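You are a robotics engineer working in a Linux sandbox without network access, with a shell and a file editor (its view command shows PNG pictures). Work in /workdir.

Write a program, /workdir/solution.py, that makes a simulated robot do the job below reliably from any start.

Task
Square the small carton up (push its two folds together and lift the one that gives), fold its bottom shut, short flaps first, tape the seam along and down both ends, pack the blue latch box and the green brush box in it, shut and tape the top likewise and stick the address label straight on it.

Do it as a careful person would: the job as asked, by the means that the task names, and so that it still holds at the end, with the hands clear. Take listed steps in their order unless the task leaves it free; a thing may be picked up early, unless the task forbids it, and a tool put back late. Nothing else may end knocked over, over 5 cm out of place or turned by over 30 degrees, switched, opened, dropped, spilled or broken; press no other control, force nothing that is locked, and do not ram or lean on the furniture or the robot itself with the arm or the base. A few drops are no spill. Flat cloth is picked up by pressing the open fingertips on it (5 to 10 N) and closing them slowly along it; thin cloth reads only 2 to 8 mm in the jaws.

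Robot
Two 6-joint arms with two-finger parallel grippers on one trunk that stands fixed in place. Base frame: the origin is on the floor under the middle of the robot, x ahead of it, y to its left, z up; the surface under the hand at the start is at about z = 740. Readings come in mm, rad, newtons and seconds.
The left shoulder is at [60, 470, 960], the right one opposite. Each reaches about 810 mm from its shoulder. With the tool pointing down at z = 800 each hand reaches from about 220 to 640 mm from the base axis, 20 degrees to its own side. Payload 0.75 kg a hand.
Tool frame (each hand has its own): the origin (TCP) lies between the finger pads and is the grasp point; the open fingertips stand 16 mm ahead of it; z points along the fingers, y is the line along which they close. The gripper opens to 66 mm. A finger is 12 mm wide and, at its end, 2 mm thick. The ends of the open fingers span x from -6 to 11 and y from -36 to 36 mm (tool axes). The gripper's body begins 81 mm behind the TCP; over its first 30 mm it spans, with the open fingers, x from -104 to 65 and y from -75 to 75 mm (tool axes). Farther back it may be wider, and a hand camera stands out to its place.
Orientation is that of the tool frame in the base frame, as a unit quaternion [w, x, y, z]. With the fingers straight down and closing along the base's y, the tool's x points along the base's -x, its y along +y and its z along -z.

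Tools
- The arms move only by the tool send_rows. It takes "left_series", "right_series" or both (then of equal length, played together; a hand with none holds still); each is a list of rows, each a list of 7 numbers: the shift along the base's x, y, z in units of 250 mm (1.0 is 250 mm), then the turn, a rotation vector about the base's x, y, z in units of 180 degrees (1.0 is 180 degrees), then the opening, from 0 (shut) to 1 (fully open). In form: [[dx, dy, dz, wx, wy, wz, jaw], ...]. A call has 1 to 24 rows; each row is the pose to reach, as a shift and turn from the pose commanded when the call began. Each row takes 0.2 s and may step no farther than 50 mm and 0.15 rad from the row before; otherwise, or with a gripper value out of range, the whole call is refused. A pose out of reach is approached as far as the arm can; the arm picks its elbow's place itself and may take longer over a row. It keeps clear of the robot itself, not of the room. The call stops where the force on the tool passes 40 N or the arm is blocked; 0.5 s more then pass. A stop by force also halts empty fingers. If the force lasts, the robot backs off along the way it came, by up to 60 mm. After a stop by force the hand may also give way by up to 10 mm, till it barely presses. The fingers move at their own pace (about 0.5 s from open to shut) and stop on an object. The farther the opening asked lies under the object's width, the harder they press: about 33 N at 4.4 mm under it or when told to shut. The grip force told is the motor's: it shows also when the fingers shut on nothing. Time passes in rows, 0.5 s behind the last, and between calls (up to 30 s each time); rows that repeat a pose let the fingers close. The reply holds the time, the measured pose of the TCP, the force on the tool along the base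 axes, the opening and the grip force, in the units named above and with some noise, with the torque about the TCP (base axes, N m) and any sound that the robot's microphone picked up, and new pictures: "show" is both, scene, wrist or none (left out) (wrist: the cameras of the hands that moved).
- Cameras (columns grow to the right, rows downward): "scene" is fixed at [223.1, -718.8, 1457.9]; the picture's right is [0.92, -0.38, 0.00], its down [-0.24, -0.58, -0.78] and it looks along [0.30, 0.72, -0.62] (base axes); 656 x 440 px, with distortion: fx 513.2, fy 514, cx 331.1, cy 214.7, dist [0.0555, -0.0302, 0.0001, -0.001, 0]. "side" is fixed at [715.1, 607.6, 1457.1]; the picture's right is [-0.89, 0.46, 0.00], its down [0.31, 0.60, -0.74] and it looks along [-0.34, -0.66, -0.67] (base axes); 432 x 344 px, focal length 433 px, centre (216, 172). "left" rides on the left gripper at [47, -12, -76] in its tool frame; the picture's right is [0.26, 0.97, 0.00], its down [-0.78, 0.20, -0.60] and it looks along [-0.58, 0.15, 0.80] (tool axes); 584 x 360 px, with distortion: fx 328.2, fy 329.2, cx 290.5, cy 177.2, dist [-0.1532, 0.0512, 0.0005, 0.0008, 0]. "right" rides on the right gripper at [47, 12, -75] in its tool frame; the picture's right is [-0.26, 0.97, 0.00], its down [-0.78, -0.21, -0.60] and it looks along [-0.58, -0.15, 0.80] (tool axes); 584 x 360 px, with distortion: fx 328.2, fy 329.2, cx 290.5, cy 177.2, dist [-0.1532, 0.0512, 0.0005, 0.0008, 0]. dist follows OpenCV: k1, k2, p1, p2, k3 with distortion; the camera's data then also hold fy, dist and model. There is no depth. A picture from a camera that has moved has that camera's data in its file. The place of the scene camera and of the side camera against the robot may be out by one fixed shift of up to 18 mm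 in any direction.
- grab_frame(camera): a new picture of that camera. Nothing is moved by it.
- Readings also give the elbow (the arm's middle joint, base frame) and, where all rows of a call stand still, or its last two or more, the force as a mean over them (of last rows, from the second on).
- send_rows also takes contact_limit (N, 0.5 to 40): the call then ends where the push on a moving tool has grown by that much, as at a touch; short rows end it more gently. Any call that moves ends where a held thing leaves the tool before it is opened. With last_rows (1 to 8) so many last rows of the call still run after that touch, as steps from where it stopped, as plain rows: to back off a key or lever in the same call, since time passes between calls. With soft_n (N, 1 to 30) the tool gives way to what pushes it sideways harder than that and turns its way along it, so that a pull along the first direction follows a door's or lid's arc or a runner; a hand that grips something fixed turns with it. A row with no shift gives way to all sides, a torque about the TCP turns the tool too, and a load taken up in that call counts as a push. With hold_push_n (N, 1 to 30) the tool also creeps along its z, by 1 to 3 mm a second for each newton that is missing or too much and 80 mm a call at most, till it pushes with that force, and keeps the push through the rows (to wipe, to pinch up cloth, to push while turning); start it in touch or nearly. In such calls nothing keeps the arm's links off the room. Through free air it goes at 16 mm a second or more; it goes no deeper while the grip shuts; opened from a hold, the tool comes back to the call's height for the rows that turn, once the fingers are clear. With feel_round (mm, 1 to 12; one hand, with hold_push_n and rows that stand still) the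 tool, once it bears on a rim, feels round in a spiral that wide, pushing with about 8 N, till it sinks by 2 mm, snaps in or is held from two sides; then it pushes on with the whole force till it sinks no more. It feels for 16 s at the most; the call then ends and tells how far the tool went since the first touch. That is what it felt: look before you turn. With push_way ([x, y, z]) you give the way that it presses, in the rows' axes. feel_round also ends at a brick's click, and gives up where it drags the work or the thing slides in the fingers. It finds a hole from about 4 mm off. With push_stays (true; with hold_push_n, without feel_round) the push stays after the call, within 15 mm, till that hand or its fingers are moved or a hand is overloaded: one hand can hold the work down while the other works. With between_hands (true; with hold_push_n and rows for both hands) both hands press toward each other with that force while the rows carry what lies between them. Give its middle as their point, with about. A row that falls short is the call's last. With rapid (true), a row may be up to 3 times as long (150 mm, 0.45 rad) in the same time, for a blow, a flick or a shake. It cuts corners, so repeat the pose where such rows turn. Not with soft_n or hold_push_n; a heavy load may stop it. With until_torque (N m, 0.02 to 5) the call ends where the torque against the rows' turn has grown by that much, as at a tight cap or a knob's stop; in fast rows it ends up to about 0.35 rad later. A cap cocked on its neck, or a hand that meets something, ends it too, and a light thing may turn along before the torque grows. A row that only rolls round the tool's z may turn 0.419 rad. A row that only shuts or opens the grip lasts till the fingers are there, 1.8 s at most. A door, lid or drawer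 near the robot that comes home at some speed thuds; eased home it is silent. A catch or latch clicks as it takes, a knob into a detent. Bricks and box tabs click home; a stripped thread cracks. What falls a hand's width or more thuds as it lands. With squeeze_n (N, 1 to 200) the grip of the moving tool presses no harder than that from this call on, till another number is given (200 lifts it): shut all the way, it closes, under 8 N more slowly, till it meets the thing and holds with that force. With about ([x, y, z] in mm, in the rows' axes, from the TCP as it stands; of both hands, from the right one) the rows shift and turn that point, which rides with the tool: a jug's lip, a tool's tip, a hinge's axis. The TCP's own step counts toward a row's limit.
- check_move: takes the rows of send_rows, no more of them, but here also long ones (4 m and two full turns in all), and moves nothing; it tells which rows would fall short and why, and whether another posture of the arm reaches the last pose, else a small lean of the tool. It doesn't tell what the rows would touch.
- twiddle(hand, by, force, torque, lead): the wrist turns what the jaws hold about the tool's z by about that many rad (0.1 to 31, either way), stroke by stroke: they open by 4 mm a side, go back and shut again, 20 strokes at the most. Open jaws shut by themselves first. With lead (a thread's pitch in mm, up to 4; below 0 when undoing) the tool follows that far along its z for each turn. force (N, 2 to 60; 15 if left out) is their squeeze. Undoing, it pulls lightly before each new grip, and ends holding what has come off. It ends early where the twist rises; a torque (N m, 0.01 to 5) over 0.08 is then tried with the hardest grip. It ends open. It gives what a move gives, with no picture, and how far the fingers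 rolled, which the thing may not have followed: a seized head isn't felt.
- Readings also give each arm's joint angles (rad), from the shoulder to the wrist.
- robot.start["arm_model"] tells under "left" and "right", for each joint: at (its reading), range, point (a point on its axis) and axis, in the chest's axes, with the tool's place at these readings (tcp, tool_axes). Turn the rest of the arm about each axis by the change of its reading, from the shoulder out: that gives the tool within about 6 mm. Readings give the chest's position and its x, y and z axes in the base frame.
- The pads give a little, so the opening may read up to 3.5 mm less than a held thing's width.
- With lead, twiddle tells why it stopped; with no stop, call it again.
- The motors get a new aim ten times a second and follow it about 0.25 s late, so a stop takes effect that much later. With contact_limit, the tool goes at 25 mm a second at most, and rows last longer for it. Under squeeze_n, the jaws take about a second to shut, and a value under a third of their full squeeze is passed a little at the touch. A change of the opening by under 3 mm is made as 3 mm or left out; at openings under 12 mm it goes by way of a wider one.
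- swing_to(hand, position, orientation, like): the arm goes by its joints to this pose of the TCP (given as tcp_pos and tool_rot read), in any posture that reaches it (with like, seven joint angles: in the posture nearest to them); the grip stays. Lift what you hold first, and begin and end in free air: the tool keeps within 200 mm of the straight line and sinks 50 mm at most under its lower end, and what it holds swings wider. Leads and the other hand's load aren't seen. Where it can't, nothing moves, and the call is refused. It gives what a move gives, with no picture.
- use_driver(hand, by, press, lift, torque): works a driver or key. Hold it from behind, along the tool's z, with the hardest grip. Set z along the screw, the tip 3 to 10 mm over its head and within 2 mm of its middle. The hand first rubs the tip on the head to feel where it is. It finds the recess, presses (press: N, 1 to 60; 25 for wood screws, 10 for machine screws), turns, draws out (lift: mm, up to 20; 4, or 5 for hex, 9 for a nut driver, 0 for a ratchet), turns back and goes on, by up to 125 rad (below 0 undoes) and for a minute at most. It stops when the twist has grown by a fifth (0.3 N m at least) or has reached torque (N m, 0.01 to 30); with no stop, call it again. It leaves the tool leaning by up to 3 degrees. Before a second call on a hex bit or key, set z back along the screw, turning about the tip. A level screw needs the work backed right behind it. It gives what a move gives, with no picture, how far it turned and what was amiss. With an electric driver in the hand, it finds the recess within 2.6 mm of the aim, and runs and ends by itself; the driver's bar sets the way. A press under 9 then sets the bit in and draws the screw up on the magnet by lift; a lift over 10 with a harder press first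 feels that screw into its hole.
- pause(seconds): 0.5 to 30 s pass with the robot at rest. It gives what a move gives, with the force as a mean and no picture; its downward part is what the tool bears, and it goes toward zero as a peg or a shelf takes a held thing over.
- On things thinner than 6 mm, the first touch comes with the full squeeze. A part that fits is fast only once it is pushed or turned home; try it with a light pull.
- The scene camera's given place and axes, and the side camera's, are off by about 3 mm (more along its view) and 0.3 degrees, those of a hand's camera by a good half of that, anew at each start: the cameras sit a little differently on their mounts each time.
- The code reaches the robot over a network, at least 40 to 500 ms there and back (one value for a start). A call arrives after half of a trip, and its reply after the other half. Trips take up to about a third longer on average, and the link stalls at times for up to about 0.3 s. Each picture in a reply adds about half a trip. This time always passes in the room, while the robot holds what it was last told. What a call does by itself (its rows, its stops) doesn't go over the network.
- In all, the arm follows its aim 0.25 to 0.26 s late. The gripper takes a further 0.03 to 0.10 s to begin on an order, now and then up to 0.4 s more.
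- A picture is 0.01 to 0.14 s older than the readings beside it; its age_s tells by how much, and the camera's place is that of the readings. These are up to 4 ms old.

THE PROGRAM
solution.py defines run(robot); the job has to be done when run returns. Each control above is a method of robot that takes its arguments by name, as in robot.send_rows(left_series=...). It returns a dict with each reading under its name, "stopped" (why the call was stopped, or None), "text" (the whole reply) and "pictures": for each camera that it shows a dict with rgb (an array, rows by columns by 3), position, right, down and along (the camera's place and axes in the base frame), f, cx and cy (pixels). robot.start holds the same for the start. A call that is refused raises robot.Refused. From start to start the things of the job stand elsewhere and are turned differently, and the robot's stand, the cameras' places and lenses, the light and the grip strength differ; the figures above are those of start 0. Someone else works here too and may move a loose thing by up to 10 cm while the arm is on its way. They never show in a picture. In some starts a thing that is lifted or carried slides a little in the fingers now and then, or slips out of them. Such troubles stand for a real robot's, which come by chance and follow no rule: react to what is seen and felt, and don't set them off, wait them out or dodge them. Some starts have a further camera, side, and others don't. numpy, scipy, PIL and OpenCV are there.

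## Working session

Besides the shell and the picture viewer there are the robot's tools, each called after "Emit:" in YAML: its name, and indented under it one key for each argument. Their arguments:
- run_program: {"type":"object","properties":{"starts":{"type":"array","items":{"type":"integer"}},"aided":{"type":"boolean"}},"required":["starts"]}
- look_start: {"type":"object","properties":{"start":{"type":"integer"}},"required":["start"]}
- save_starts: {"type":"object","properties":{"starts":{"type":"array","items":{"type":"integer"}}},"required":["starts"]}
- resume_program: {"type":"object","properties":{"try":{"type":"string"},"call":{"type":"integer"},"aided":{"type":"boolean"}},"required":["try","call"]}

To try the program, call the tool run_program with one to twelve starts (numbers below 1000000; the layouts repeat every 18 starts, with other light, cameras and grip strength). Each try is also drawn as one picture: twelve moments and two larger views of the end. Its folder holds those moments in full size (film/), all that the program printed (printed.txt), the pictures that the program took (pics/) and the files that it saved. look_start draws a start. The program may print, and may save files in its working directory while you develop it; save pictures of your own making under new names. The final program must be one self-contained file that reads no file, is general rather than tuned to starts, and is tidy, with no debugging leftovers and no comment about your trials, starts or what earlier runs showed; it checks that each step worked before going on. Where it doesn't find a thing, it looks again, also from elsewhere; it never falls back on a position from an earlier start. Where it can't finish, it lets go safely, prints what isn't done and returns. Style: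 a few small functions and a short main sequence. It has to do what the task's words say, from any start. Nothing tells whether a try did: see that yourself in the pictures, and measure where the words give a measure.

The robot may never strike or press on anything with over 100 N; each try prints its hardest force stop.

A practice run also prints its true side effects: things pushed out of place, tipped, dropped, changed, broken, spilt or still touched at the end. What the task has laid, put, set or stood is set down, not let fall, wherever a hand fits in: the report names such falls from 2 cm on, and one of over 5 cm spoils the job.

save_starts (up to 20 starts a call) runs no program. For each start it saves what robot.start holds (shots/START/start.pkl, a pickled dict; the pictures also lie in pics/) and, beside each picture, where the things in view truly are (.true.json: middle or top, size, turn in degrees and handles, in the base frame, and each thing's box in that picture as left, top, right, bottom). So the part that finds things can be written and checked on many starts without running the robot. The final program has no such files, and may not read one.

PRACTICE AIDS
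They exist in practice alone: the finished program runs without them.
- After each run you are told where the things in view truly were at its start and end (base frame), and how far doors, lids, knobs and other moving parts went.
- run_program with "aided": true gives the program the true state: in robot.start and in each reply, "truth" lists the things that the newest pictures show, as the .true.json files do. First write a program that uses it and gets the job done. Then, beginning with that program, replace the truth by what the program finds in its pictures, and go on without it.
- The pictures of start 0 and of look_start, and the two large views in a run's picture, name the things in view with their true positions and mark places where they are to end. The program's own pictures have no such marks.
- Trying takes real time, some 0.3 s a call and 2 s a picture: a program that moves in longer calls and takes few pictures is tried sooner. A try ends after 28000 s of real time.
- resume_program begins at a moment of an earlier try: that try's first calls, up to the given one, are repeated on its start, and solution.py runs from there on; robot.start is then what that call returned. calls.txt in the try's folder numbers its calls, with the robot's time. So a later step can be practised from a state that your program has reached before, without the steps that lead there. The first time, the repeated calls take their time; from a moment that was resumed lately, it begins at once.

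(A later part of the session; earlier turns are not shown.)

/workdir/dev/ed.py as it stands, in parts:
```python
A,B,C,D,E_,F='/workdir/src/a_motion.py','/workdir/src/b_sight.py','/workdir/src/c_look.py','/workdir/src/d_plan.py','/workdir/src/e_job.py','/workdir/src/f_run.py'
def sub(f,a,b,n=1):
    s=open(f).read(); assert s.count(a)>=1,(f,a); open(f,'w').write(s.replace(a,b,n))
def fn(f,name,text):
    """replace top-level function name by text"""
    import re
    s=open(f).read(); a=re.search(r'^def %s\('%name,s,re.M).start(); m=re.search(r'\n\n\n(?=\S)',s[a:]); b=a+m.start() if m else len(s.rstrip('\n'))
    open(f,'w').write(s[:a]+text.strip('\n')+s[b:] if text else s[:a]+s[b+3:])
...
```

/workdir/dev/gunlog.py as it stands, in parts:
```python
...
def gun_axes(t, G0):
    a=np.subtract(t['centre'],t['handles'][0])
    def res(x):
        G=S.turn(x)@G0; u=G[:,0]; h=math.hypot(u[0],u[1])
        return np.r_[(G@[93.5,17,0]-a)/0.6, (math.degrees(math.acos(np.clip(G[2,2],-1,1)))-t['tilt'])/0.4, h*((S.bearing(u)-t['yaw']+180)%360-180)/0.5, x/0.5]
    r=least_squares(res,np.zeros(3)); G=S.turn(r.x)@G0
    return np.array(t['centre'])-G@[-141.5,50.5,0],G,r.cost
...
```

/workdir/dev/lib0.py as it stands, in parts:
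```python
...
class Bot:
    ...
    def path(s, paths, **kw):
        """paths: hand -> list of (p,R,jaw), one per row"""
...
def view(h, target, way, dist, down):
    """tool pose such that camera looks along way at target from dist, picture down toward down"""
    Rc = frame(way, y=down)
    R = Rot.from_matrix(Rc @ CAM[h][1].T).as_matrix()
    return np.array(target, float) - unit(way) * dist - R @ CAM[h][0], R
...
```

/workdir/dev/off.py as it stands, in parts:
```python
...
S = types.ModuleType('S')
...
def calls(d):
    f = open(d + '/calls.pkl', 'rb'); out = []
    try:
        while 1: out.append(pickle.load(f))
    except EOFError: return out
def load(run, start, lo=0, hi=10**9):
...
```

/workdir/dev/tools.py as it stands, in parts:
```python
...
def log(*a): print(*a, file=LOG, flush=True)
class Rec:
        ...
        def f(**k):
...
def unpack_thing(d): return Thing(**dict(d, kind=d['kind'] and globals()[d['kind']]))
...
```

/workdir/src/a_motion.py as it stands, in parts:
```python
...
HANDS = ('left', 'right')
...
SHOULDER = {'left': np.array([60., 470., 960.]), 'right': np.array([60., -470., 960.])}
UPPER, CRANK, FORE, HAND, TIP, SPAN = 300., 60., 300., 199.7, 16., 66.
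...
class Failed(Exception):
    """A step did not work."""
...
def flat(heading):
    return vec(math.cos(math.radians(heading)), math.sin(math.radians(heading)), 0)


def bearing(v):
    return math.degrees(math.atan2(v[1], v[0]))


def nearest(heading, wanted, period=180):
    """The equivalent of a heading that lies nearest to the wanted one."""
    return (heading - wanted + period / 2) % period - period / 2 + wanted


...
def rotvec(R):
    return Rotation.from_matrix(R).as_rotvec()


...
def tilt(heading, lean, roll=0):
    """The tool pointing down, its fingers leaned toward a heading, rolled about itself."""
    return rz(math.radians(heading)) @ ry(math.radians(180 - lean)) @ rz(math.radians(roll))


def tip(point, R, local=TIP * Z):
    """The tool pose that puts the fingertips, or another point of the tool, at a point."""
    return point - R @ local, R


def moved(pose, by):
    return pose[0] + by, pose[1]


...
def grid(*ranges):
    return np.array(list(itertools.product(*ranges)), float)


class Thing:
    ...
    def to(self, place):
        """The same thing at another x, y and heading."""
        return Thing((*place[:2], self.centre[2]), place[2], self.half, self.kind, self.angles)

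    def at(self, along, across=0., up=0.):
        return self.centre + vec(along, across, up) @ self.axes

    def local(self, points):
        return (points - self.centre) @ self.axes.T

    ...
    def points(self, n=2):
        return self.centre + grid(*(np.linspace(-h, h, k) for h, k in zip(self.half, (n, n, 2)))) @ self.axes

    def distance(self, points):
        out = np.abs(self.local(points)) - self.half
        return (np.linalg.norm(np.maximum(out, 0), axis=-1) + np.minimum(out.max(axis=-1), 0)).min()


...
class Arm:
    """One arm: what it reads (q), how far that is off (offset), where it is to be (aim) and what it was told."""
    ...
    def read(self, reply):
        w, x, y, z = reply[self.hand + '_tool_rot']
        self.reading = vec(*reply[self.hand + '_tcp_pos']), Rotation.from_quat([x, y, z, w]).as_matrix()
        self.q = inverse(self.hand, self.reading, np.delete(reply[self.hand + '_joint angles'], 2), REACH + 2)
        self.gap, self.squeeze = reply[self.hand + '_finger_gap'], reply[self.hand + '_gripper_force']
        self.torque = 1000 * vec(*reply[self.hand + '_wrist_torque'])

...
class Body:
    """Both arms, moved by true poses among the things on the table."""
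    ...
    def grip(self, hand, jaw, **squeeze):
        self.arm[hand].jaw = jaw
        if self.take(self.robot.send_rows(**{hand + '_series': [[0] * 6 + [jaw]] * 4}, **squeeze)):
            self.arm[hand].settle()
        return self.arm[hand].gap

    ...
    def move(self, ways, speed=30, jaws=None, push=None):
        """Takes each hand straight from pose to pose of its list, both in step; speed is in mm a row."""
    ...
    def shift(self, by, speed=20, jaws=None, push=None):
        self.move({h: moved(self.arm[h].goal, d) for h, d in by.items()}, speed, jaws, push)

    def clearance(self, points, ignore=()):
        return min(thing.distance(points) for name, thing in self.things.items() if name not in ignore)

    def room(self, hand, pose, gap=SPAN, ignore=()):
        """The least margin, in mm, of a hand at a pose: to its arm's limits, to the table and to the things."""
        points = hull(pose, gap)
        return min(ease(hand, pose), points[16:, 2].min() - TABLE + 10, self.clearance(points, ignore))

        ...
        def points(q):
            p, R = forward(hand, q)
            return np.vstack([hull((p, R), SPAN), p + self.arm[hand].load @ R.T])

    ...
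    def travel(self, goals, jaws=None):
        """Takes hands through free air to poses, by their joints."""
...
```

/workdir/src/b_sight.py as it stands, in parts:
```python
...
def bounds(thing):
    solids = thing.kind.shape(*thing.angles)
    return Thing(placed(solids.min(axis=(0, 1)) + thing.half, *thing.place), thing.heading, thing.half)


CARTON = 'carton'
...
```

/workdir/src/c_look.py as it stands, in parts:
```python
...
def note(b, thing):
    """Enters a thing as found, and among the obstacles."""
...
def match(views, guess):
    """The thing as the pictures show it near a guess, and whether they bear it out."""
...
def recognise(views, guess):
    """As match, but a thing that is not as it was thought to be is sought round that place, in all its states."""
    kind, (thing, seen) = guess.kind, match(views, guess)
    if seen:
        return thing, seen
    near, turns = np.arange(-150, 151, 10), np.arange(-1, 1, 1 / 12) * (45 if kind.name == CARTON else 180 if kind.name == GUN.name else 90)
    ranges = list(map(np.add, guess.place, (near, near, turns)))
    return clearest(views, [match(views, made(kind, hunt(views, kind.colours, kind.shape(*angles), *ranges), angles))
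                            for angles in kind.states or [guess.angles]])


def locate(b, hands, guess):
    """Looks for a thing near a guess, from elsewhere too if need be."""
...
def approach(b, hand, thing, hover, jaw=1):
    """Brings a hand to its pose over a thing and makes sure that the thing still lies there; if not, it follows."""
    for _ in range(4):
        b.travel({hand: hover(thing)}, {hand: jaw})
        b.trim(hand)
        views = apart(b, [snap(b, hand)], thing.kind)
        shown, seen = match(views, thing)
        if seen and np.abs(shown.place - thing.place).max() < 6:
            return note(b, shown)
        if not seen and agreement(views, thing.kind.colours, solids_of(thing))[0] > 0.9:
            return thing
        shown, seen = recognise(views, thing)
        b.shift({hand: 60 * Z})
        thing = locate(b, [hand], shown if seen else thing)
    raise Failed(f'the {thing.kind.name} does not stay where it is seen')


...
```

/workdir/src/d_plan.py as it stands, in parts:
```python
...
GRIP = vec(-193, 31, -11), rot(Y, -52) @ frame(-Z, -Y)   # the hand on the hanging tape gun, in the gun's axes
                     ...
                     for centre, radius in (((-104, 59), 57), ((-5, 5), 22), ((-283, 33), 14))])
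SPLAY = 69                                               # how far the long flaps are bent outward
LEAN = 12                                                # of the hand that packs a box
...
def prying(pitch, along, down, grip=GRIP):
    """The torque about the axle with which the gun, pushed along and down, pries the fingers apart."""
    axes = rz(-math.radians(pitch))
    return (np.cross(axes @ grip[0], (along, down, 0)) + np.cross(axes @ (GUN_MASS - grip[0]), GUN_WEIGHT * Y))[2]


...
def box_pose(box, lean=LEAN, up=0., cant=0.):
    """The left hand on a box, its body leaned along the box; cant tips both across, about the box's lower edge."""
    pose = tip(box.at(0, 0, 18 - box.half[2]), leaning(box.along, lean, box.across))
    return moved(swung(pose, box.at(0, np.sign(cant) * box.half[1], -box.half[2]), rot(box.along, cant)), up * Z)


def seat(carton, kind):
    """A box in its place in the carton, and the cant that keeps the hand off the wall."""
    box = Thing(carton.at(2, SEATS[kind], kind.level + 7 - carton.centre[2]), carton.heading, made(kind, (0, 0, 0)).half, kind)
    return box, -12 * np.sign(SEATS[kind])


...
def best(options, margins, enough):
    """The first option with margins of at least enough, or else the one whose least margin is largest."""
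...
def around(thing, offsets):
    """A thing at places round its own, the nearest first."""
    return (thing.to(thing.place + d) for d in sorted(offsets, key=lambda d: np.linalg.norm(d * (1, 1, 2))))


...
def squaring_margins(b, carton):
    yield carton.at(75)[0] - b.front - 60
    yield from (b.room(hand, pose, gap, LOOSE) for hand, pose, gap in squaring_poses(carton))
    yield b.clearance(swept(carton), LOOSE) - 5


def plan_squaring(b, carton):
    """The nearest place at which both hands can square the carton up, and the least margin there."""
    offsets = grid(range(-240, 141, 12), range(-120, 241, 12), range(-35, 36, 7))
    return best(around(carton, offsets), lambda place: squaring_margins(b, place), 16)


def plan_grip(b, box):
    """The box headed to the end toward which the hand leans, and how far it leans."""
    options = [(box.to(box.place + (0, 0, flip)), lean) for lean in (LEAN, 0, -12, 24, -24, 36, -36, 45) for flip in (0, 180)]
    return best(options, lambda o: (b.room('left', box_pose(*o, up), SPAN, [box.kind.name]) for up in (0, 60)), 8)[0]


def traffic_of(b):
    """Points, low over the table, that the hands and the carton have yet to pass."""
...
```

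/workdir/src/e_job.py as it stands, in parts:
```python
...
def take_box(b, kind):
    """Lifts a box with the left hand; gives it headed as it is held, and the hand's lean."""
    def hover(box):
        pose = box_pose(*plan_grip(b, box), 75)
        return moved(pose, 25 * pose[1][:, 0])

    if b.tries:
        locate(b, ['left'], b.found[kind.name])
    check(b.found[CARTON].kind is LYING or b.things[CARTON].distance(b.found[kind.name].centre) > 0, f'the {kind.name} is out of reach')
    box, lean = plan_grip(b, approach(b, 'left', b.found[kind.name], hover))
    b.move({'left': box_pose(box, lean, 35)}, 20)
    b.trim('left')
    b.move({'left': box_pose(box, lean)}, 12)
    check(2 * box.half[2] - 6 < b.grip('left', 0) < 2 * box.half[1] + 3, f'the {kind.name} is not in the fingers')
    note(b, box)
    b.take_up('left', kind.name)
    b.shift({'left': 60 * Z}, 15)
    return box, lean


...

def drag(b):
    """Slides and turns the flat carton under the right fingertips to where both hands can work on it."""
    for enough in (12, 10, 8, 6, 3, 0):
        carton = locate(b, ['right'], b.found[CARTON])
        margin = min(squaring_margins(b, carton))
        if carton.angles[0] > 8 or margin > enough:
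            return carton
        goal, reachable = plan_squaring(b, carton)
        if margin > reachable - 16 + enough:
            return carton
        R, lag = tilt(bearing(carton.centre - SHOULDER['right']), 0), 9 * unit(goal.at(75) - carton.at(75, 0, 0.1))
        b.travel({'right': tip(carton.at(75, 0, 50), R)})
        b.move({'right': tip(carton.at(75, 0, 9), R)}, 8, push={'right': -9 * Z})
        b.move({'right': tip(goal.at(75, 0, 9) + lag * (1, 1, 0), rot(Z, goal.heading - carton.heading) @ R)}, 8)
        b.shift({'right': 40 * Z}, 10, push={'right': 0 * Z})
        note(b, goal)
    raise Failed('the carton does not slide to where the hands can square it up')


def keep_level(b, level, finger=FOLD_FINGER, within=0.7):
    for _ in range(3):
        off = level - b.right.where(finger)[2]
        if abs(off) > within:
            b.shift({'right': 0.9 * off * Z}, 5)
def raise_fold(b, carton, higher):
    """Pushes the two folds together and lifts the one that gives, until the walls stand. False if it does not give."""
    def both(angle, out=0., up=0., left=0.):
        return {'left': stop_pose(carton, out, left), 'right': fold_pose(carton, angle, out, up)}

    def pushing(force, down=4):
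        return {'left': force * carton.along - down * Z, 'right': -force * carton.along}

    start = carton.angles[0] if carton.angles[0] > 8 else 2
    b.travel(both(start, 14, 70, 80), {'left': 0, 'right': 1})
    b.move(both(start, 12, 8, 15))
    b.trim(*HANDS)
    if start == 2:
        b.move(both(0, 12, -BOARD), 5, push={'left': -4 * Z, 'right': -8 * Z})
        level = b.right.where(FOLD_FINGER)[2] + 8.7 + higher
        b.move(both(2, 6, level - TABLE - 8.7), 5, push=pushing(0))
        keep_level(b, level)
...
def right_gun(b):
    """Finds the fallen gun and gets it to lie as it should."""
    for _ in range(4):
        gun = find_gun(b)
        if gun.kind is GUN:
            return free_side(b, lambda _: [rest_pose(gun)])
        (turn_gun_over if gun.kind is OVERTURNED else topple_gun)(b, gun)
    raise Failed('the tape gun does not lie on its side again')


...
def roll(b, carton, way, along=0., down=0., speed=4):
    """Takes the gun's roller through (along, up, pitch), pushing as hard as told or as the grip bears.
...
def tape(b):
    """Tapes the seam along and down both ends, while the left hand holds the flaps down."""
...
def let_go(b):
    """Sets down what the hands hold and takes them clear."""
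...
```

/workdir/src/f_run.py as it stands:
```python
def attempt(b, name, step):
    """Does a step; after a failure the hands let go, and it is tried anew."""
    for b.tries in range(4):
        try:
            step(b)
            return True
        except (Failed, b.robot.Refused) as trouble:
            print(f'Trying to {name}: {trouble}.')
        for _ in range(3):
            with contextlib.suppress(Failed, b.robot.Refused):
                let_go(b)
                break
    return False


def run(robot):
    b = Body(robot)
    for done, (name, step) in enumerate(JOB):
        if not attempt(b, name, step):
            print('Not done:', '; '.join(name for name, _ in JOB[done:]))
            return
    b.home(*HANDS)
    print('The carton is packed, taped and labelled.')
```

```bash
cd /workdir && cat dev/gunlog.py | head -30; cat > tmp/g30.py <<'EOF'
# per tape pass: squeeze, grip at grasp / lift / gauge and the turn about the closing axis later on
import sys, glob; sys.path.insert(0,'/workdir/dev')
from gunlog import *
out=[]
for d in sorted(sum([glob.glob('/workdir/runs/%s_start*'%r) for r in sys.argv[1:]],[])):
    start=int(d.split('start')[1]); C=calls(d); T={}; arm=S.Arm('right',pickle.load(open('/workdir/shots/%d/start.pkl'%(start%18),'rb'))); rows=[]; cur={}
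    for n,k,r,x in C:
        T.update({t['name']:t for t in r.get('truth',[])})
        if not x or n!='send_rows' or 'right_series' not in k or 'yellow tape gun' not in T: continue
        names=[w[0] for w in x['who']]; ph=[p for p in ('take_gun','gauge_gun','start_tape','draw_tape','cut_tape','put_back') if p in names]
        if not ph: continue
        t=T['yellow tape gun']; arm.read(r); arm.offset=x['cal']['right'][0]; p,R=arm.pose; G0=R@S.GRIP[1].T
        if arm.gap>30: continue
        if ph[0]=='put_back':
            if cur: rows.append(cur); cur={}
            continue
        o,G,_=gun_axes(t,G0)
        cur.setdefault(ph[0],[]).append((np.degrees(S.rotvec(G0.T@G))[1],*(G.T@(p-o)),arm.squeeze))
    for c in rows:
        if 'cut_tape' not in c or 'gauge_gun' not in c: continue
        g=c['take_gun']; gr=[v for v in g if v[0]<-35][-1]; f=lambda v:'%3d(%4d %3d)'%tuple(np.round([v[0],v[1],v[3]]))
        ys=[c['start_tape'][3][0],c['start_tape'][-1][0],c['draw_tape'][0][0],c['draw_tape'][1][0],c['draw_tape'][-1][0],c['cut_tape'][0][0],c['cut_tape'][1][0]]
        out.append((start%18,d[-11:-8],start,'sq%2.0f'%g[-1][4],'grasp',f(gr),'lift',f(g[-1]),'gauge',f(c['gauge_gun'][-1]),'turn',' '.join('%3d'%round(y-c['gauge_gun'][-1][0]) for y in ys)))
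for o in sorted(out,key=lambda o:o[:3]): print('L%-2d'%o[0],*o[1:])
EOF
python3 tmp/g30.py 056 057 058
```

```text
# gunlog.py run start lo hi : true gun pose against the hand and the carton
import sys; sys.path.insert(0,'/workdir/dev')
from off import *
import math
from scipy.optimize import least_squares
from scipy.spatial.transform import Rotation
src=open('/workdir/dev/tools.py').read(); i=src.index('def cframe'); j=src.index('def state'); exec(src[i:j], S.__dict__)
def gun_axes(t, G0):
    a=np.subtract(t['centre'],t['handles'][0])
    def res(x):
        G=S.turn(x)@G0; u=G[:,0]; h=math.hypot(u[0],u[1])
        return np.r_[(G@[93.5,17,0]-a)/0.6, (math.degrees(math.acos(np.clip(G[2,2],-1,1)))-t['tilt'])/0.4, h*((S.bearing(u)-t['yaw']+180)%360-180)/0.5, x/0.5]
    r=least_squares(res,np.zeros(3)); G=S.turn(r.x)@G0
    return np.array(t['centre'])-G@[-141.5,50.5,0],G,r.cost
if __name__=='__main__':
  run,start,lo,hi=map(int,sys.argv[1:5]); d='/workdir/runs/%03d_start%d'%(run,start); C=calls(d); T={}
  arm=S.Arm('right',pickle.load(open('/workdir/shots/%d/start.pkl'%start,'rb')) if 'left' not in C[0][2].get('pictures',{}) else C[0][2])
  for n,k,r,x in C:
    T.update({t['name']:t for t in r.get('truth',[])})
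    if not x or not lo<=x['n']<=hi or 'right_tcp_pos' not in r or n!='send_rows' or 'right_series' not in k: continue
    t={t['name']:t for t in r.get('truth',[])}.get('yellow tape gun')
    if not t: continue
    arm.read(r); arm.offset=x['cal']['right'][0]; p,R=arm.pose; G0=R@S.GRIP[1].T
    o,G,cost=gun_axes(t,G0); rel=np.degrees(S.rotvec(G0.T@G)); tcp=G.T@(p-o)
    c,Rc=S.cframe({k:v for k,v in T.items()}); h=S.nearest(S.bearing(Rc[:,0]),135); cart=S.Thing(c,h)
    l=cart.local(o)-(0,0,S.TOP); u,w=cart.axes@G[:,0],cart.axes@G[:,2]
    print('#%d %-12s roller(%4.0f %3.0f %4.0f) pitch %5.1f axle yaw %5.1f tilt %5.1f | in grip rot%s tcp%s F%s g%.1f %s'%(x['n'],x['who'][-2][0] if x['who'][-2][0]!='play' else [w[0] for w in x['who'] if w[0] not in('play','move','g','f','roll','run')][-1],*l,math.degrees(math.atan2(-u[2],-u[0])),math.degrees(math.asin(w[0])),math.degrees(math.asin(w[2])),rel.round(0),tcp.round(0),(cart.axes@arm.force).round(0),arm.gap,r['text'].partition('heard')[2].partition('\n')[0][:30]))
L0  056 72 sq32 grasp -42(-190  -4) lift  -3(-200  -4) gauge  -3(-206 -18) turn   0  -1  -1  -4  -3  -3  -3
L0  057 72 sq32 grasp -42(-181  -4) lift  -3(-190  -4) gauge  -4(-197 -20) turn   0  -1  -1  -6  -6  -9 -12
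L0  057 72 sq32 grasp -42(-182  -5) lift  -4(-189  -5) gauge  -4(-197 -21) turn   0  -3  -4  -6  -5 -12 -13
L0  057 72 sq32 grasp -42(-182  -3) lift  -3(-191  -4) gauge  -3(-198 -19) turn   1   0   0  -3  -4  -5  -6
L0  057 72 sq32 grasp -42(-182  -5) lift  -4(-192  -5) gauge  -4(-199 -20) turn   1  -2  -2  -6  -7 -12 -13
L0  057 72 sq33 grasp -42(-181  -4) lift  -4(-189  -4) gauge  -3(-196 -19) turn   0  -2  -3  -7 -10 -20 -22
L0  057 72 sq32 grasp -42(-182  -4) lift  -4(-190  -4) gauge  -3(-197 -20) turn   1   0  -1  -2  -2  -5  -5
L0  058 90 sq32 grasp -42(-179  -4) lift  -4(-188  -6) gauge  -4(-195 -19) turn   0  -1   0  -4  -3  -6  -7
L0  058 90 sq32 grasp -42(-181  -5) lift  -5(-189  -7) gauge  -5(-196 -21) turn   0  -5  -5 -14 -15 -24 -27
L0  058 90 sq33 grasp -42(-182  -4) lift  -4(-190  -5) gauge  -4(-197 -21) turn   0  -1  -2  -4  -2  -8 -11
L1  056 73 sq23 grasp -42(-185  -3) lift  -1(-190  -5) gauge   0(-190 -12) turn   0   0   0  -1  -1  -1  -1
L1  056 73 sq24 grasp -42(-186  -4) lift  -1(-191  -7) gauge   0(-192 -12) turn   0   0   0  -2   0   0  -1
L1  058 91 sq28 grasp -42(-185  -4) lift  -2(-190  -7) gauge  -2(-192 -15) turn   1   0   0  -2  -1  -3  -2
L1  058 91 sq28 grasp -42(-184  -4) lift  -2(-189  -7) gauge  -2(-190 -15) turn   0  -1   0  -3  -1  -2  -2
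L2  056 74 sq28 grasp -42(-196  -4) lift  -2(-199 -13) gauge  -1(-193  -7) turn   0   0   0  -1   0   0   0
L2  056 74 sq28 grasp -42(-194  -4) lift  -1(-197 -12) gauge  -1(-192  -6) turn   0   0   0  -1   0   0   0
L3  056 75 sq32 grasp -42(-187  -3) lift  -1(-191  -7) gauge   0(-190 -12) turn   0   0   1   0   0  -1   0
L3  056 75 sq33 grasp -42(-184  -4) lift  -2(-189  -8) gauge  -1(-188 -13) turn   0   0   0  -1  -1  -1  -1
L3  058 75 sq32 grasp -42(-184  -2) lift  -1(-189  -5) gauge   0(-189 -13) turn   0  -2  -2  -4  -4  -3  -3
L3  058 75 sq32 grasp -42(-185  -1) lift   0(-189  -5) gauge   1(-189 -10) turn   0   0   0  -1  -1  -1  -1
L4  056 76 sq28 grasp -42(-181  -4) lift   1(-186  -3) gauge   1(-191  -9) turn   0   0   0  -2  -2  -1  -1
L4  056 76 sq29 grasp -42(-183  -3) lift   1(-186  -2) gauge   1(-192  -9) turn   0   0   0  -1  -1   0  -1
L5  056 77 sq27 grasp -42(-196  -4) lift   0(-198 -10) gauge   1(-194  -1) turn   0   0   0   0   0   0   0
L5  056 77 sq27 grasp -42(-193  -4) lift   0(-194 -10) gauge   1(-194  -1) turn   0   0   0   0   0   0   0
L6  056 78 sq22 grasp -42(-186  -3) lift  -2(-193  -8) gauge  -2(-194 -11) turn   0  -3  -3  -5  -2  -5  -6
L6  056 78 sq21 grasp -42(-187  -3) lift  -2(-193  -8) gauge  -2(-194 -11) turn   0   0   0  -3  -1  -1  -1
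L6  056 78 sq22 grasp -42(-188  -6) lift  -4(-194 -11) gauge  -2(-199 -11) turn   0   0   0  -3  -3  -2  -4
L6  057 78 sq22 grasp -43(-187  -5) lift  -3(-193 -10) gauge  -1(-199  -9) turn   0  -1  -1  -3  -2  -4  -4
L6  057 78 sq22 grasp -42(-188  -4) lift  -2(-194  -9) gauge  -3(-195 -10) turn   0   0   0  -3  -1  -3  -4
L7  056 79 sq33 grasp -42(-190  -4) lift  -2(-195  -6) gauge   0(-203  -9) turn   0   0   0  -1  -1   0   0
L7  056 79 sq33 grasp -42(-190  -3) lift  -1(-196  -6) gauge  -1(-198 -10) turn   0   0   0  -1   0   0   0
L7  058 79 sq33 grasp -43(-189  -4) lift  -3(-195  -8) gauge  -2(-197 -13) turn   0   0   0  -2  -1  -1  -2
L7  058 79 sq32 grasp -42(-189  -4) lift  -3(-195  -8) gauge  -2(-197 -12) turn  -1  -1  -1  -4  -4  -5  -5
L7  058 79 sq32 grasp -42(-190  -4) lift  -2(-196  -7) gauge   1(-203  -8) turn   0   0  -1  -1  -1  -1  -1
L8  056 80 sq22 grasp -42(-194  -3) lift  -2(-199 -10) gauge  -2(-198  -6) turn   0   0   0   0   1  -1  -2
L8  056 80 sq22 grasp -42(-197  -4) lift  -2(-201 -10) gauge  -2(-200  -6) turn   0   0   0  -1   0  -1  -1
L8  056 80 sq21 grasp -42(-195  -4) lift  -2(-199 -10) gauge  -2(-198  -6) turn   0   0   0   0   0  -1  -1
L8  056 80 sq22 grasp -42(-195  -5) lift  -3(-200 -11) gauge  -3(-198  -6) turn   0   0   0   1   0   0   0
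L8  057 80 sq22 grasp -42(-193  -2) lift  -1(-199  -9) gauge  -1(-197  -4) turn   0   0   0  -1   0  -4  -4
L8  057 80 sq22 grasp -42(-194  -3) lift  -2(-199 -10) gauge  -1(-198  -5) turn   0   0   0   0   0  -3  -3
L9  056 81 sq21 grasp -42(-181  -2) lift  -1(-188  -2) gauge   1(-196 -10) turn   0   0   0  -1  -1  -1  -1
L9  056 81 sq21 grasp -42(-181  -3) lift  -1(-189  -3) gauge   1(-196  -9) turn   0   1   1  -1  -1   0   0
L9  057 81 sq21 grasp -42(-185  -3) lift  -1(-191  -3) gauge   0(-196 -12) turn   0   0   0  -2  -1  -4  -4
L9  057 81 sq21 grasp -42(-185  -2) lift  -1(-191  -2) gauge   2(-198  -8) turn   0   0   0  -1  -1  -2  -2
L10 057 82 sq32 grasp -42(-194  -1) lift   2(-194  -9) gauge   2(-189   1) turn   0   0   0  -1  -2   0  -1
L10 057 82 sq33 grasp -42(-194  -2) lift   1(-194 -11) gauge   2(-188   1) turn   0  -2  -1  -1  -1   0   0
L11 057 83 sq27 grasp -42(-195  -1) lift  -1(-200 -10) gauge   0(-195  -5) turn   0   0   0  -1  -1  -1  -2
L11 057 83 sq27 grasp -42(-194  -4) lift  -2(-198 -12) gauge  -1(-194  -7) turn   0   0   0   0   0  -1  -1
L14 058 86 sq24 grasp -42(-186  -3) lift  -1(-191  -6) gauge   0(-192 -10) turn   0   0   0  -1  -2  -5  -5
L14 058 86 sq24 grasp -42(-185  -4) lift  -2(-190  -8) gauge   1(-197  -9) turn   0   0   0  -1   0  -1  -1
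L15 058 87 sq33 grasp -42(-190  -4) lift  -3(-195 -12) gauge  -3(-195  -9) turn  -1  -2  -2  -7  -6  -8  -8
L15 058 87 sq32 grasp -42(-192  -4) lift  -3(-197 -11) gauge  -2(-196  -9) turn   0  -2  -2  -5  -5  -7  -7
L16 058 88 sq33 grasp -42(-193  -6) lift  -3(-195  -9) gauge  -1(-195 -14) turn   0   0  -1  -1  -2  -2  -2
L16 058 88 sq33 grasp -42(-192  -5) lift  -2(-195  -7) gauge   0(-195 -12) turn   0  -1  -1  -1   0  -1  -1
L17 058 89 sq28 grasp -42(-187  -3) lift   3(-195   2) gauge   3(-199  -2) turn   0   0   0  -2  -3  -2  -1
L17 058 89 sq29 grasp -42(-187  -4) lift  -3(-193  -8) gauge   0(-206  -8) turn   0   0   0  -1  -2   0  -1
```

```bash
cd /workdir && python3 - <<'EOF'
import sys; sys.path.insert(0,'dev')
from off import *
for a in [(140,0,0),(140,6,0),(120,6,0),(110,3,0),(100,2,0),(98,1,8),(92,0,8),(70,0,8),(50,0,7),(50,0,4),(50,0,0),(31,0,5),(31,0,3),(31,0,0),(31,-6,0),(31,-5,0),(31,-4,0),(20,-6,0),(47,-4,0),(61,-4,0)]:
    print(a, round(S.prying(*a)))
EOF
cat dev/mk.py; cat dev/x_gun.py; cat dev/x_drop.py; cat dev/tools.py | sed -n 1,200p
```

```text
(140, 0, 0) -220
(140, 6, 0) -822
(120, 6, 0) -1019
(110, 3, 0) -560
(100, 2, 0) -355
(98, 1, 8) 301
(92, 0, 8) 366
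(70, 0, 8) -103
(50, 0, 7) -418
(50, 0, 4) -117
(50, 0, 0) 284
(31, 0, 5) -407
(31, 0, 3) -108
(31, 0, 0) 340
(31, -6, 0) 1096
(31, -5, 0) 970
(31, -4, 0) 844
(20, -6, 0) 927
(47, -4, 0) 945
(61, -4, 0) 972
# usage: mk.py LAST TRIES [run:start:mark ...]      builds the practice program;   mk.py final   builds the real one
import sys, glob, base64, pickle, os, py_compile, zlib
parts = sorted(glob.glob('/workdir/src/[a-e]_*.py'))
if sys.argv[1] == 'final': out = '\n\n'.join(open(f).read() for f in parts + ['/workdir/src/f_run.py'])
else:
    out = '\n\n'.join(open(f).read() for f in parts + ['/workdir/dev/tools.py'] + ([os.environ['X']] if os.environ.get('X') else [])); sts = []
    for a in sys.argv[3:]:
        r, s, m = a.split(':'); d = '/workdir/runs/%03d_start%s' % (int(r), s); sts.append(pickle.load(open(d + '/mark_%s.pkl' % m, 'rb'))); print('resume', d.split('/')[-1], 'call', sts[-1]['n'])
    out += 'LAST, TRIES = %s, %s\nRESUME = %r\n' % (sys.argv[1], sys.argv[2], base64.b64encode(zlib.compress(pickle.dumps(sts))).decode() if sts else None)
open('/workdir/solution.py', 'w').write(out); py_compile.compile('/workdir/solution.py', doraise=True)
_hold_gun = hold_gun
def hold_gun(b, grip):
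    _hold_gun(b, grip)
    if grip is not GRIP and not DRY: log('   GAUGE tcp', grip[0], 'rot', -np.degrees(rotvec(grip[1] @ GRIP[1].T)))
_hold_gun = hold_gun
def hold_gun(b, grip):
    _hold_gun(b, grip)
    if grip is not GRIP and not DRY: log('   GAUGE tcp', grip[0], 'rot', -np.degrees(rotvec(grip[1] @ GRIP[1].T)))
IDS = {'gauge': [[361, 210, 975, 335, -114, 1002]], 'lift': [[378, 178, 983, 383, -168, 984]], 'wall': [[350, 49, 976, 437, -327, 1015]], 'back': [[353, 30, 1009, 387, -302, 1024]]}
WHEN = [None]
def dropit(b):
    WHEN[0] = None; b.grip('right', 1); b.wait(1.5); b.robot.grab_frame(camera='scene'); t = b.robot.truth['yellow tape gun']; log('DROPPED', t['centre'], t['yaw'], t['tilt']); b.lose(b.right)
_gauge, _start, _put = gauge_gun, start_tape, put_back
def gauge_gun(b, carton):
    if WHEN[0] == 'lift': dropit(b)
    _gauge(b, carton)
    if WHEN[0] == 'gauge': dropit(b)
def start_tape(b, carton, skew):
    if WHEN[0] == 'wall': roll(b, carton, [(-150, -55, 110)], speed=15); dropit(b)
    _start(b, carton, skew)
def put_back(b, hand):
    if WHEN[0] == 'back' and hand == 'right': b.travel({hand: tape_pose(b.found[CARTON], -260, 20, 100)}); dropit(b)
    _put(b, hand)
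_begin = begin
def begin(robot):
    me = np.r_[robot.start['left_tcp_pos'], robot.start['right_tcp_pos']]
    for w, ps in IDS.items():
        if any(np.abs(me - p).max() < 1.6 for p in ps) and not DRY: WHEN[0] = w
    return _begin(robot)
import pickle, base64, time, traceback, zlib
np.set_printoptions(precision=1, suppress=True, linewidth=200)
LOG = open('log.txt', 'w'); DRY = False
def log(*a): print(*a, file=LOG, flush=True)
class Rec:
    def __init__(s, robot):
        s._r = robot; s.start = robot.start; s.Refused = robot.Refused; s.f = open('calls.pkl', 'wb'); s.n = 0; s.truth = {t['name']: t for t in robot.start.get('truth', [])}; s.last = robot.start; s.time = 0; s.body = None
        pickle.dump(('start', {}, s.strip(robot.start), None), s.f)
    def strip(s, r): return {k: (v if k != 'pictures' else {c: {a: b for a, b in p.items() if a != 'rgb'} for c, p in v.items()}) for k, v in r.items()}
    def __getattr__(s, n):
        def f(**k):
            r = getattr(s._r, n)(**k); s.n += 1; s.last = r; s.time = r.get('time_s', s.time); b = s.body
            who = [(fr.name, fr.lineno) for fr in traceback.extract_stack(limit=9) if 'solution' in fr.filename]
            pickle.dump((n, k, s.strip(r), dict(n=s.n, who=who, cal={h: (a.offset, a.askew) for h, a in b.arm.items()})), s.f); s.f.flush()
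            s.truth.update({t['name']: t for t in r.get('truth', [])})
            if r.get('stopped'): log('  #%d STOP' % s.n, r['stopped'][11:90])
            for l in r['text'].split('\n'):
                if 'heard' in l and l.replace('rip', '').strip(', ') != 'heard:': log('  #%d' % s.n, l[:60])
            return r
        return f
def cframe(T):
    A, P = [], []
    for n, d, h in (('left', vec(111.75, 0, 0), 46.7), ('right', vec(-111.75, 0, 0), 46.7), ('back', vec(0, 76.75, 0), 50.7), ('front', vec(0, -76.75, 0), 50.7)):
        w = T.get('small carton %s wall' % n if n != 'front' else 'small carton')
        if w: A.append(d); P.append(w['centre'])
        for e, s in (('bottom', -1), ('top', 1)):
            f = T.get('small carton %s %s flap' % (n, e))
            if f: A.append(d + s * h * Z); P.append(f['pivot'])
    A, P = np.array(A), np.array(P, float)
    R = Rotation.align_vectors(P - P.mean(0), A - A.mean(0))[0].as_matrix()
    return P.mean(0) - R @ A.mean(0), R
def state(r):
    T = {t['name']: t for t in r.get('truth', [])}
    if not T or DRY: return ''
    f = lambda n: ('%d' % round(T['small carton ' + n]['now'])) if 'small carton ' + n in T else '?'
    w = f('left wall') if f('left wall') != '?' else f('right wall')
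    s = 'w%s' % w + ''.join(' %s[%s]' % (e[0], ' '.join(f('%s %s flap' % (k, e)) for k in ('left', 'right', 'front', 'back'))) for e in ('bottom', 'top'))
    try:
        if w != '?' and abs(int(w) - 90) > 20: t = T['small carton']; return s + ' C(%d %d %d) h%d' % (*t['centre'], t['yaw'])
        c, R = cframe(T); return s + ' c(%.0f %.0f %.0f) h%.0f z%s' % (*c, math.degrees(math.atan2(R[1, 0], R[0, 0])) % 180, ('%+d' % round(R[2, 2]) if abs(R[2, 2]) > .9995 else R[2].round(2).tolist()))
    except Exception: return s
def iv(v): return '(' + ' '.join('%d' % round(x) for x in v) + ')'
def caller(depth=3):
    st = [fr for fr in traceback.extract_stack(limit=12)[:-2] if 'solution' in fr.filename and fr.name not in ('shift', 'f', 'g', 'home', 'travel', 'trim', 'move', 'release')]
    return '%s:%d' % (st[-1].name, st[-1].lineno)
def spy():
    def wrap(name):
        old = getattr(Body, name)
        def g(b, *a, **k):
            r = old(b, *a, **k); hands = [a[0]] if name == 'grip' else list(a[0]) if name in ('move', 'travel') else []
            log('#%d %ds %s %s' % (b.robot.n, b.robot.time, name[0], caller()), *['%s%s e%s F%s g%.0f' % (h[0].upper(), iv(b.arm[h].where()), iv(b.arm[h].miss), iv(b.robot.last.get(h + '_contact_force', (0, 0, 0))), b.arm[h].gap) for h in hands], state(b.robot.last))
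            return r
        setattr(Body, name, g)
    for n in ('move', 'travel', 'grip'): wrap(n)
    G = globals(); old_match = G['match']
    def g(views, guess):
        thing, seen = old_match(views, guess); T = B0.robot.truth; k = thing.kind
        t = T.get({'blue box': 'blue latch box', 'green box': 'green brush box', 'label': 'address label', 'stuck label': 'address label', 'tape gun': 'yellow tape gun', 'leaflet': 'carton leaflet'}.get(k.name))
        log('   SEE', k.name, 'guess', iv(guess.place), '->', thing.place, thing.angles if len(thing.angles) else '', seen, '%.2f %d' % agreement(views, k.colours, solids_of(thing)), t and ('true', t['centre'], t['yaw'], t.get('tilt')) or state(B0.robot.last))
        return thing, seen
    if not DRY: G['match'] = g
def pack_thing(t): return dict(centre=t.centre, heading=t.heading, half=t.half, kind=t.kind and [n for n in KINDS if globals()[n] is t.kind][0], angles=t.angles)
def unpack_thing(d): return Thing(**dict(d, kind=d['kind'] and globals()[d['kind']]))
KINDS = 'OVERTURNED ON_ROLL ON_ROLLER STUCK BLUE GREEN LABEL GUN LEAFLET LYING INVERTED UPRIGHT'.split()
def mark(b, name, step):
    st = dict(n=b.robot.n, step=step, truth=b.robot.truth, arms={h: dict(a.__dict__) for h, a in b.arm.items()}, things={k: pack_thing(t) for k, t in b.things.items()}, found={k: pack_thing(t) for k, t in b.found.items()},
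              fallen={k: pack_thing(t) for k, t in b.fallen.items()}, other={k: v for k, v in b.__dict__.items() if k in ('front', 'edge')}, places={k: pack_thing(v) for k, v in b.__dict__.items() if k in ('work', 'packing')})
    pickle.dump(st, open('mark_%s.pkl' % name, 'wb')); log('== mark', name, 'call', b.robot.n, JOB[step][0] if step < len(JOB) else 'end')
def begin(robot):
    global B0
    spy(); rec = Rec(robot)
    if not RESUME: b = B0 = rec.body = Body(rec); return b, 0
    p = robot.start['left_tcp_pos'] + robot.start['right_tcp_pos'] if isinstance(robot.start['left_tcp_pos'], list) else np.r_[robot.start['left_tcp_pos'], robot.start['right_tcp_pos']]
    sts = pickle.loads(zlib.decompress(base64.b64decode(RESUME)))
    st = min(sts, key=lambda s: np.abs(np.r_[s['arms']['left']['reading'][0], s['arms']['right']['reading'][0]] - p).sum())
    b = B0 = rec.body = Body.__new__(Body); b.robot, b.heard, b.arm = rec, '', {}
    for h in HANDS: b.arm[h] = Arm.__new__(Arm); b.arm[h].__dict__.update(st['arms'][h]); setattr(b, h, b.arm[h])
    b.things, b.found = ({k: unpack_thing(d) for k, d in st[n].items()} for n in ('things', 'found'))
    b.fallen = {k: unpack_thing(d) for k, d in st.get('fallen', {}).items()}; [a.drop() for a in b.arm.values()]
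    b.__dict__.update(st['other']); b.__dict__.update({k: unpack_thing(d) for k, d in st['places'].items()}); rec.n = st['n']; rec.truth = {**st['truth'], **rec.truth}
    return b, st['step']
def run(robot):
    b, first = begin(robot)
    try:
        for i in range(first, min(LAST + 1, len(JOB))):
            if i > first: b.wait(.5); mark(b, str(i), i)
            if DRY: robot.tag = str(i)
            for b.tries in range(TRIES):
                try: JOB[i][1](b); break
                except Failed as e:
                    log('FAILED', JOB[i][0], ':', e)
                    if not DRY: b.robot.grab_frame(camera='scene')
                    for _ in range(3):
                        try: let_go(b); break
                        except Failed as e: log('LET GO FAILED', e)
                    if b.tries == TRIES - 1: return
            if i == 0: log('cal', *[np.degrees(a.offset) for a in b.arm.values()], b.front, b.edge)
            if i == 1: log('plan', b.work.place, b.packing.place)
            if not DRY: b.robot.grab_frame(camera='scene')
        b.wait(.5); mark(b, str(i + 1), i + 1); log('DONE')
    except Exception:
        log(traceback.format_exc())
        if DRY: raise
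```

```bash
cd /workdir && cat dev/ed.py && python3 - <<'EOF'
import sys; sys.path.insert(0,'/workdir/dev')
from ed import *
# hover along the tool's own axis; keep the planned grip
sub(D,'''def seat(carton, kind):''','''def hover_pose(box, lean):
    """Drawn back from a box so that the camera has all of it in view."""
    p, R = box_pose(box, lean)
    return p + R @ (10, 0, -75), R


def seat(carton, kind):''')
fn(D,'plan_grip','''def plan_grip(b, box):
    """The box headed to the end toward which the hand leans, and how far it leans."""
    def margins(grip):
        return (b.room('left', pose, SPAN, [box.kind.name]) for pose in (box_pose(*grip), box_pose(*grip, 60), hover_pose(*grip)))

    return best([(box.to(box.place + (0, 0, flip)), lean) for lean in (LEAN, 0, -12, 24, -24, 36, -36, 45) for flip in (0, 180)], margins, 8)[0]
''')
sub(E_,'''    def hover(box):
        pose = box_pose(*plan_grip(b, box), 75)
        return moved(pose, 25 * pose[1][:, 0])

    if b.tries:''','''    def hover(box):
        grips.append(plan_grip(b, box))
        return hover_pose(*grips[-1])

    grips = []
    if b.tries:''')
sub(E_,'''    box, lean = plan_grip(b, approach(b, 'left', b.found[kind.name], hover))
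''','''    box = approach(b, 'left', b.found[kind.name], hover)
    planned, lean = grips[-1]
    box = box.to((*box.centre[:2], nearest(box.heading, planned.heading)))
''')
sub(C,'''    for _ in range(4):
        b.travel({hand: hover(thing)}, {hand: jaw})''','''    for within in (6, 9, 12, 15):
        b.travel({hand: hover(thing)}, {hand: jaw})''')
sub(C,'''np.abs(shown.place - thing.place).max() < 6:''','''np.abs(shown.place - thing.place).max() < within:''')
sub(C,'''    if seen:
        return thing, seen
    near,''','''    if seen and np.abs(thing.place - guess.place).max() > 10:
        thing, seen = match(views, thing)
    if seen:
        return thing, seen
    near,''')
sub(D,'''def plan_grip(b, box):''','''def plan_sliding(b, carton, goal):
    """The flat carton's way to a goal: clear of the things, and long enough, for it turns only while it slides."""
    def margins(via):
        way = np.array([carton.place, via.place, goal.place])
        yield np.linalg.norm(np.diff(way[:, :2], axis=0), axis=1).sum() + 10 - 5 * abs(goal.heading - carton.heading)
        for there in map(carton.to, np.vstack(np.linspace(way[:2], way[1:], 5)[1:])):
            yield min(there.at(75)[0] - b.front - 50, b.clearance(there.centre + outline @ there.axes, [CARTON]))

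    outline, middle = carton.local(bounds(carton).points(16)), carton.to((carton.place + goal.place) / 2)
    return carton, best(around(middle, grid(range(-60, 61, 12), range(-60, 61, 12), [0])), margins, 10)[0], goal


def plan_grip(b, box):''')
fn(E_,'drag','''def drag(b):
    """Slides and turns the flat carton under the right fingertips to where both hands can work on it."""
    def pressing(there, up=9):
        return tip(there.at(75, 0, up), tilt(bearing(carton.centre - SHOULDER['right']) + there.heading - carton.heading, 0))

    for enough in (12, 10, 8, 6, 3, 0):
        carton = locate(b, ['right'], b.found[CARTON])
        margin = min(squaring_margins(b, carton))
        if carton.angles[0] > RISEN or margin > enough:
            return carton
        goal, reachable = plan_squaring(b, carton)
        if margin > reachable - 16 + enough:
            return carton
        way = [pressing(there) for there in plan_sliding(b, carton, goal)]
        b.travel({'right': pressing(carton, 50)})
        b.move({'right': way[0]}, 8, push={'right': -9 * Z})
        for leg in zip(way, way[1:]):
            lag = 9 * flat(bearing(leg[1][0] - leg[0][0]))
            b.move({'right': [moved(pose, lag) for pose in leg]}, 8)
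        b.shift({'right': 40 * Z}, 10, push={'right': 0 * Z})
        note(b, goal)
    raise Failed('the carton does not slide to where the hands can square it up')
''')
sub(E_,"start = carton.angles[0] if carton.angles[0] > 8 else 2","start = carton.angles[0] if carton.angles[0] > RISEN else 2")
sub(D,'''SPLAY = 69  ''','''RISEN = 15                                               # from this angle on, the lying carton no longer counts as flat
SPLAY = 69  ''')
EOF
grep -n "RISEN\|SPLAY = " src/d_plan.py; cat > tmp/p1.py <<'EOF'
import sys,glob,pickle,time,types; sys.path.insert(0,'dev')
from off import *
src=open('dev/tools.py').read(); exec(src[src.index('def pack_thing'):src.index('def mark')],S.__dict__)
def body(f):
    st=pickle.load(open(f,'rb')); b=S.Body.__new__(S.Body); b.arm={}
    for h in S.HANDS: b.arm[h]=S.Arm.__new__(S.Arm); b.arm[h].__dict__.update(st['arms'][h]); setattr(b,h,b.arm[h])
    b.things,b.found=({k:S.unpack_thing(d) for k,d in st[n].items()} for n in('things','found')); b.__dict__.update(st['other']); b.__dict__.update({k:S.unpack_thing(d) for k,d in st['places'].items()}); return b
if __name__=='__main__':
  for f in sorted(glob.glob('runs/05[78]_start*/mark_2.pkl'),key=lambda f:int(f.split('start')[1].split('/')[0])%18):
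    b=body(f); c=b.found[S.CARTON]; m=min(S.squaring_margins(b,c)); s=int(f.split('start')[1].split('/')[0])
    if m>12: continue
    t=time.time(); g,r=S.plan_squaring(b,c); t1=time.time(); w=S.plan_sliding(b,c,g); t2=time.time()
    def cl(way): 
        P=np.vstack([np.linspace(a.place,d.place,9) for a,d in zip(way,way[1:])]); 
        return min((b.things[n].distance(S.bounds(c.to(p)).points(30)),n) for p in P for n in b.things if n!=S.CARTON)
    print('L%d'%(s%18),s,'m%.0f->%.0f'%(m,r),c.place.round(),(w[1].place-c.place).round(),(g.place-c.place).round(),'here %.0f %s'%cl([c,c]),'| straight %.0f %s'%cl([c,g]),'| via %.0f %s'%cl(w),'%.1fs %.1fs'%(t1-t,t2-t1))
EOF
python3 tmp/p1.py
```

```text
A,B,C,D,E_,F='/workdir/src/a_motion.py','/workdir/src/b_sight.py','/workdir/src/c_look.py','/workdir/src/d_plan.py','/workdir/src/e_job.py','/workdir/src/f_run.py'
def sub(f,a,b,n=1):
    s=open(f).read(); assert s.count(a)>=1,(f,a); open(f,'w').write(s.replace(a,b,n))
def fn(f,name,text):
    """replace top-level function name by text"""
    import re
    s=open(f).read(); a=re.search(r'^def %s\('%name,s,re.M).start(); m=re.search(r'\n\n\n(?=\S)',s[a:]); b=a+m.start() if m else len(s.rstrip('\n'))
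    open(f,'w').write(s[:a]+text.strip('\n')+s[b:] if text else s[:a]+s[b+3:])
def meth(f,name,text):
    import re
    s=open(f).read(); a=re.search(r'^    def %s\('%name,s,re.M).start(); m=re.search(r'\n\n(?=    def |    @|\n)',s[a:]); b=a+m.start() if m else len(s.rstrip('\n'))
    open(f,'w').write(s[:a]+text.strip('\n')+s[b:])
10:RISEN = 15                                               # from this angle on, the lying carton no longer counts as flat
11:SPLAY = 69                                               # how far the long flaps are bent outward
L0 72 m-27->16 [285.  18. -86.] [ 96. -60.   0.] [ 72. -24.   0.] here -19 plinth | straight -19 plinth | via -19 plinth 1.7s 0.2s
L0 90 m-25->16 [287.  21. -86.] [ 96. -72.   0.] [ 72. -24.   0.] here -17 plinth | straight -17 plinth | via -17 plinth 1.7s 0.2s
L1 73 m-14->16 [ 436.  -80. -118.] [-24. -42.   7.] [  0. -36.  14.] here 30 blue box | straight 30 blue box | via 30 blue box 0.2s 0.0s
L1 73 m-14->16 [ 436.  -80. -118.] [-24. -42.   7.] [  0. -36.  14.] here 32 plinth | straight 32 plinth | via 30 plinth 0.2s 0.0s
L1 91 m-15->16 [ 438.  -81. -118.] [-24. -42.   7.] [  0. -36.  14.] here 33 plinth | straight 33 plinth | via 31 tape gun 0.2s 0.0s
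L2 74 m-34->6 [ 431. -281.  -90.] [-42.  18.   4.] [-84.  36.   7.] here 52 blue box | straight 9 blue box | via 9 blue box 6.1s 0.0s
L3 75 m-12->16 [ 392. -150.  -71.] [-24.  42.  -7.] [  0.  36. -14.] here -2 tape gun | straight -2 tape gun | via -2 tape gun 0.2s 0.0s
L3 75 m-12->16 [ 391. -149.  -71.] [-24.  42.  -7.] [  0.  36. -14.] here -2 tape gun | straight -2 tape gun | via -2 tape gun 0.3s 0.1s
L4 76 m-165->16 [ 554. -232. -114.] [-96. -18.  18.] [-72.  60.  35.] here 21 tape gun | straight 21 tape gun | via 18 tape gun 1.1s 0.2s
L4 76 m-165->16 [ 554. -232. -114.] [-96. -18.  18.] [-72.  60.  35.] here 21 tape gun | straight 21 tape gun | via 19 tape gun 1.5s 0.2s
L6 78 m-29->16 [ 374. -115.  -64.] [-24. -48. -10.] [  0.   0. -21.] here 41 leaflet 0 | straight 41 leaflet 0 | via 29 plinth 0.2s 0.2s
L7 79 m-8->2 [ 346. -229.  -85.] [24. 42.  0.] [ 0. 12.  0.] here -4 tape gun | straight -4 tape gun | via -4 tape gun 5.5s 0.2s
L7 79 m-8->2 [ 346. -229.  -85.] [-36.  48.  -4.] [ 0. 24. -7.] here -4 tape gun | straight -4 tape gun | via -4 tape gun 5.7s 0.3s
L8 80 m-13->16 [465. -37. -80.] [-12. -12.   0.] [-24. -24.   0.] here 36 feeder | straight 36 feeder | via 36 feeder 0.3s 0.0s
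L9 81 m-26->16 [ 547. -155.  -91.] [-66.   0.   4.] [-132.    0.    7.] here 29 leaflet 0 | straight 29 leaflet 0 | via 29 leaflet 0 2.6s 0.0s
L10 82 m-94->16 [ 504. -249. -102.] [-66.   6.   7.] [-132.   12.   14.] here 28 leaflet 0 | straight 28 leaflet 0 | via 28 leaflet 0 2.3s 0.0s
L12 84 m-30->16 [ 410. -172.  -89.] [-60.  36.   4.] [-48.  96.   7.] here 25 feeder | straight -2 feeder | via 9 feeder 1.6s 0.1s
L14 86 m-63->16 [ 407. -191.  -63.] [-60. -24. -10.] [-24.   0. -21.] here 38 tape gun | straight 33 tape gun | via 24 plinth 0.3s 0.1s
L15 87 m4->16 [447. -56. -91.] [  0. -12.   0.] [  0. -24.   0.] here 82 tape gun | straight 58 tape gun | via 58 tape gun 0.1s 0.0s
L17 89 m5->16 [ 400. -123.  -76.] [-24.   0.  -4.] [ 0.  0. -7.] here 67 tape gun | straight 55 tape gun | via 55 tape gun 0.1s 0.0s
```

```bash
cd /workdir
cat > dev/x_var.py <<'EOF'
_hold_gun = hold_gun
def hold_gun(b, grip):
    _hold_gun(b, grip)
    if grip is not GRIP and not DRY: log('   GAUGE tcp', grip[0], 'rot', -np.degrees(rotvec(grip[1] @ GRIP[1].T)))
VAR = [0, 0]
_rest = rest_pose
def rest_pose(gun, up=0., ahead=0.): return _rest(gun, up + VAR[0], ahead)
def draw_tape(b, carton):
    roll(b, carton, [(30, 12, 92)], 0, 8, 10)
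    if VAR[1]:
        roll(b, carton, [(94, 12, 88)], 0, 7, 10)
        roll(b, carton, [(94, 12, 31)], 0, 2, 10)
    else:
        roll(b, carton, [(75, 12, 50)], 0, 7, 10)
    _, top = roll(b, carton, [(100, 12, 31)], 0, 5, 6)
    along, level = 108, 12
    while along < 160:
        drop = top - roll(b, carton, [(along, level, 31)], 0, 5)[1]
        if drop > 23:
            return along, top
        along, level = (along + 2, level - 5) if drop > 6 else (along + 5, level)
    raise Failed('the roller does not get over the edge')
def is_taped(b):
    locate(b, HANDS, b.found[CARTON]); return True
def passes(b):
    for VAR[:] in ((4, 0), (0, 1), (4, 1), (7, 0)):
        log('VAR', VAR)
        try: b.tries = 0; tape(b)
        except Failed as e: log('FAILED', e); let_go(b); is_taped(b)
JOB = JOB[:6] + (('tape', passes),)
EOF
X=dev/x_var.py python3 dev/mk.py 6 3 && cat dev/all.sh && timeout 500 bash dev/all.sh 0 13 2>&1 | tail -12
```

```text
cd /workdir; timeout 560 python3 dev/fake.py $1 > tmp/d1.txt 2>&1 & timeout 560 python3 dev/fake.py $2 > tmp/d2.txt 2>&1; wait; cat tmp/d1.txt tmp/d2.txt
0 1175 s, 389 calls W [ 370. -105.  137.] P [350. -35.] 
13 1154 s, 377 calls W [ 370. -105.  137.] P [340. -35.] 2:raise_fold1420:l feeder=2
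```

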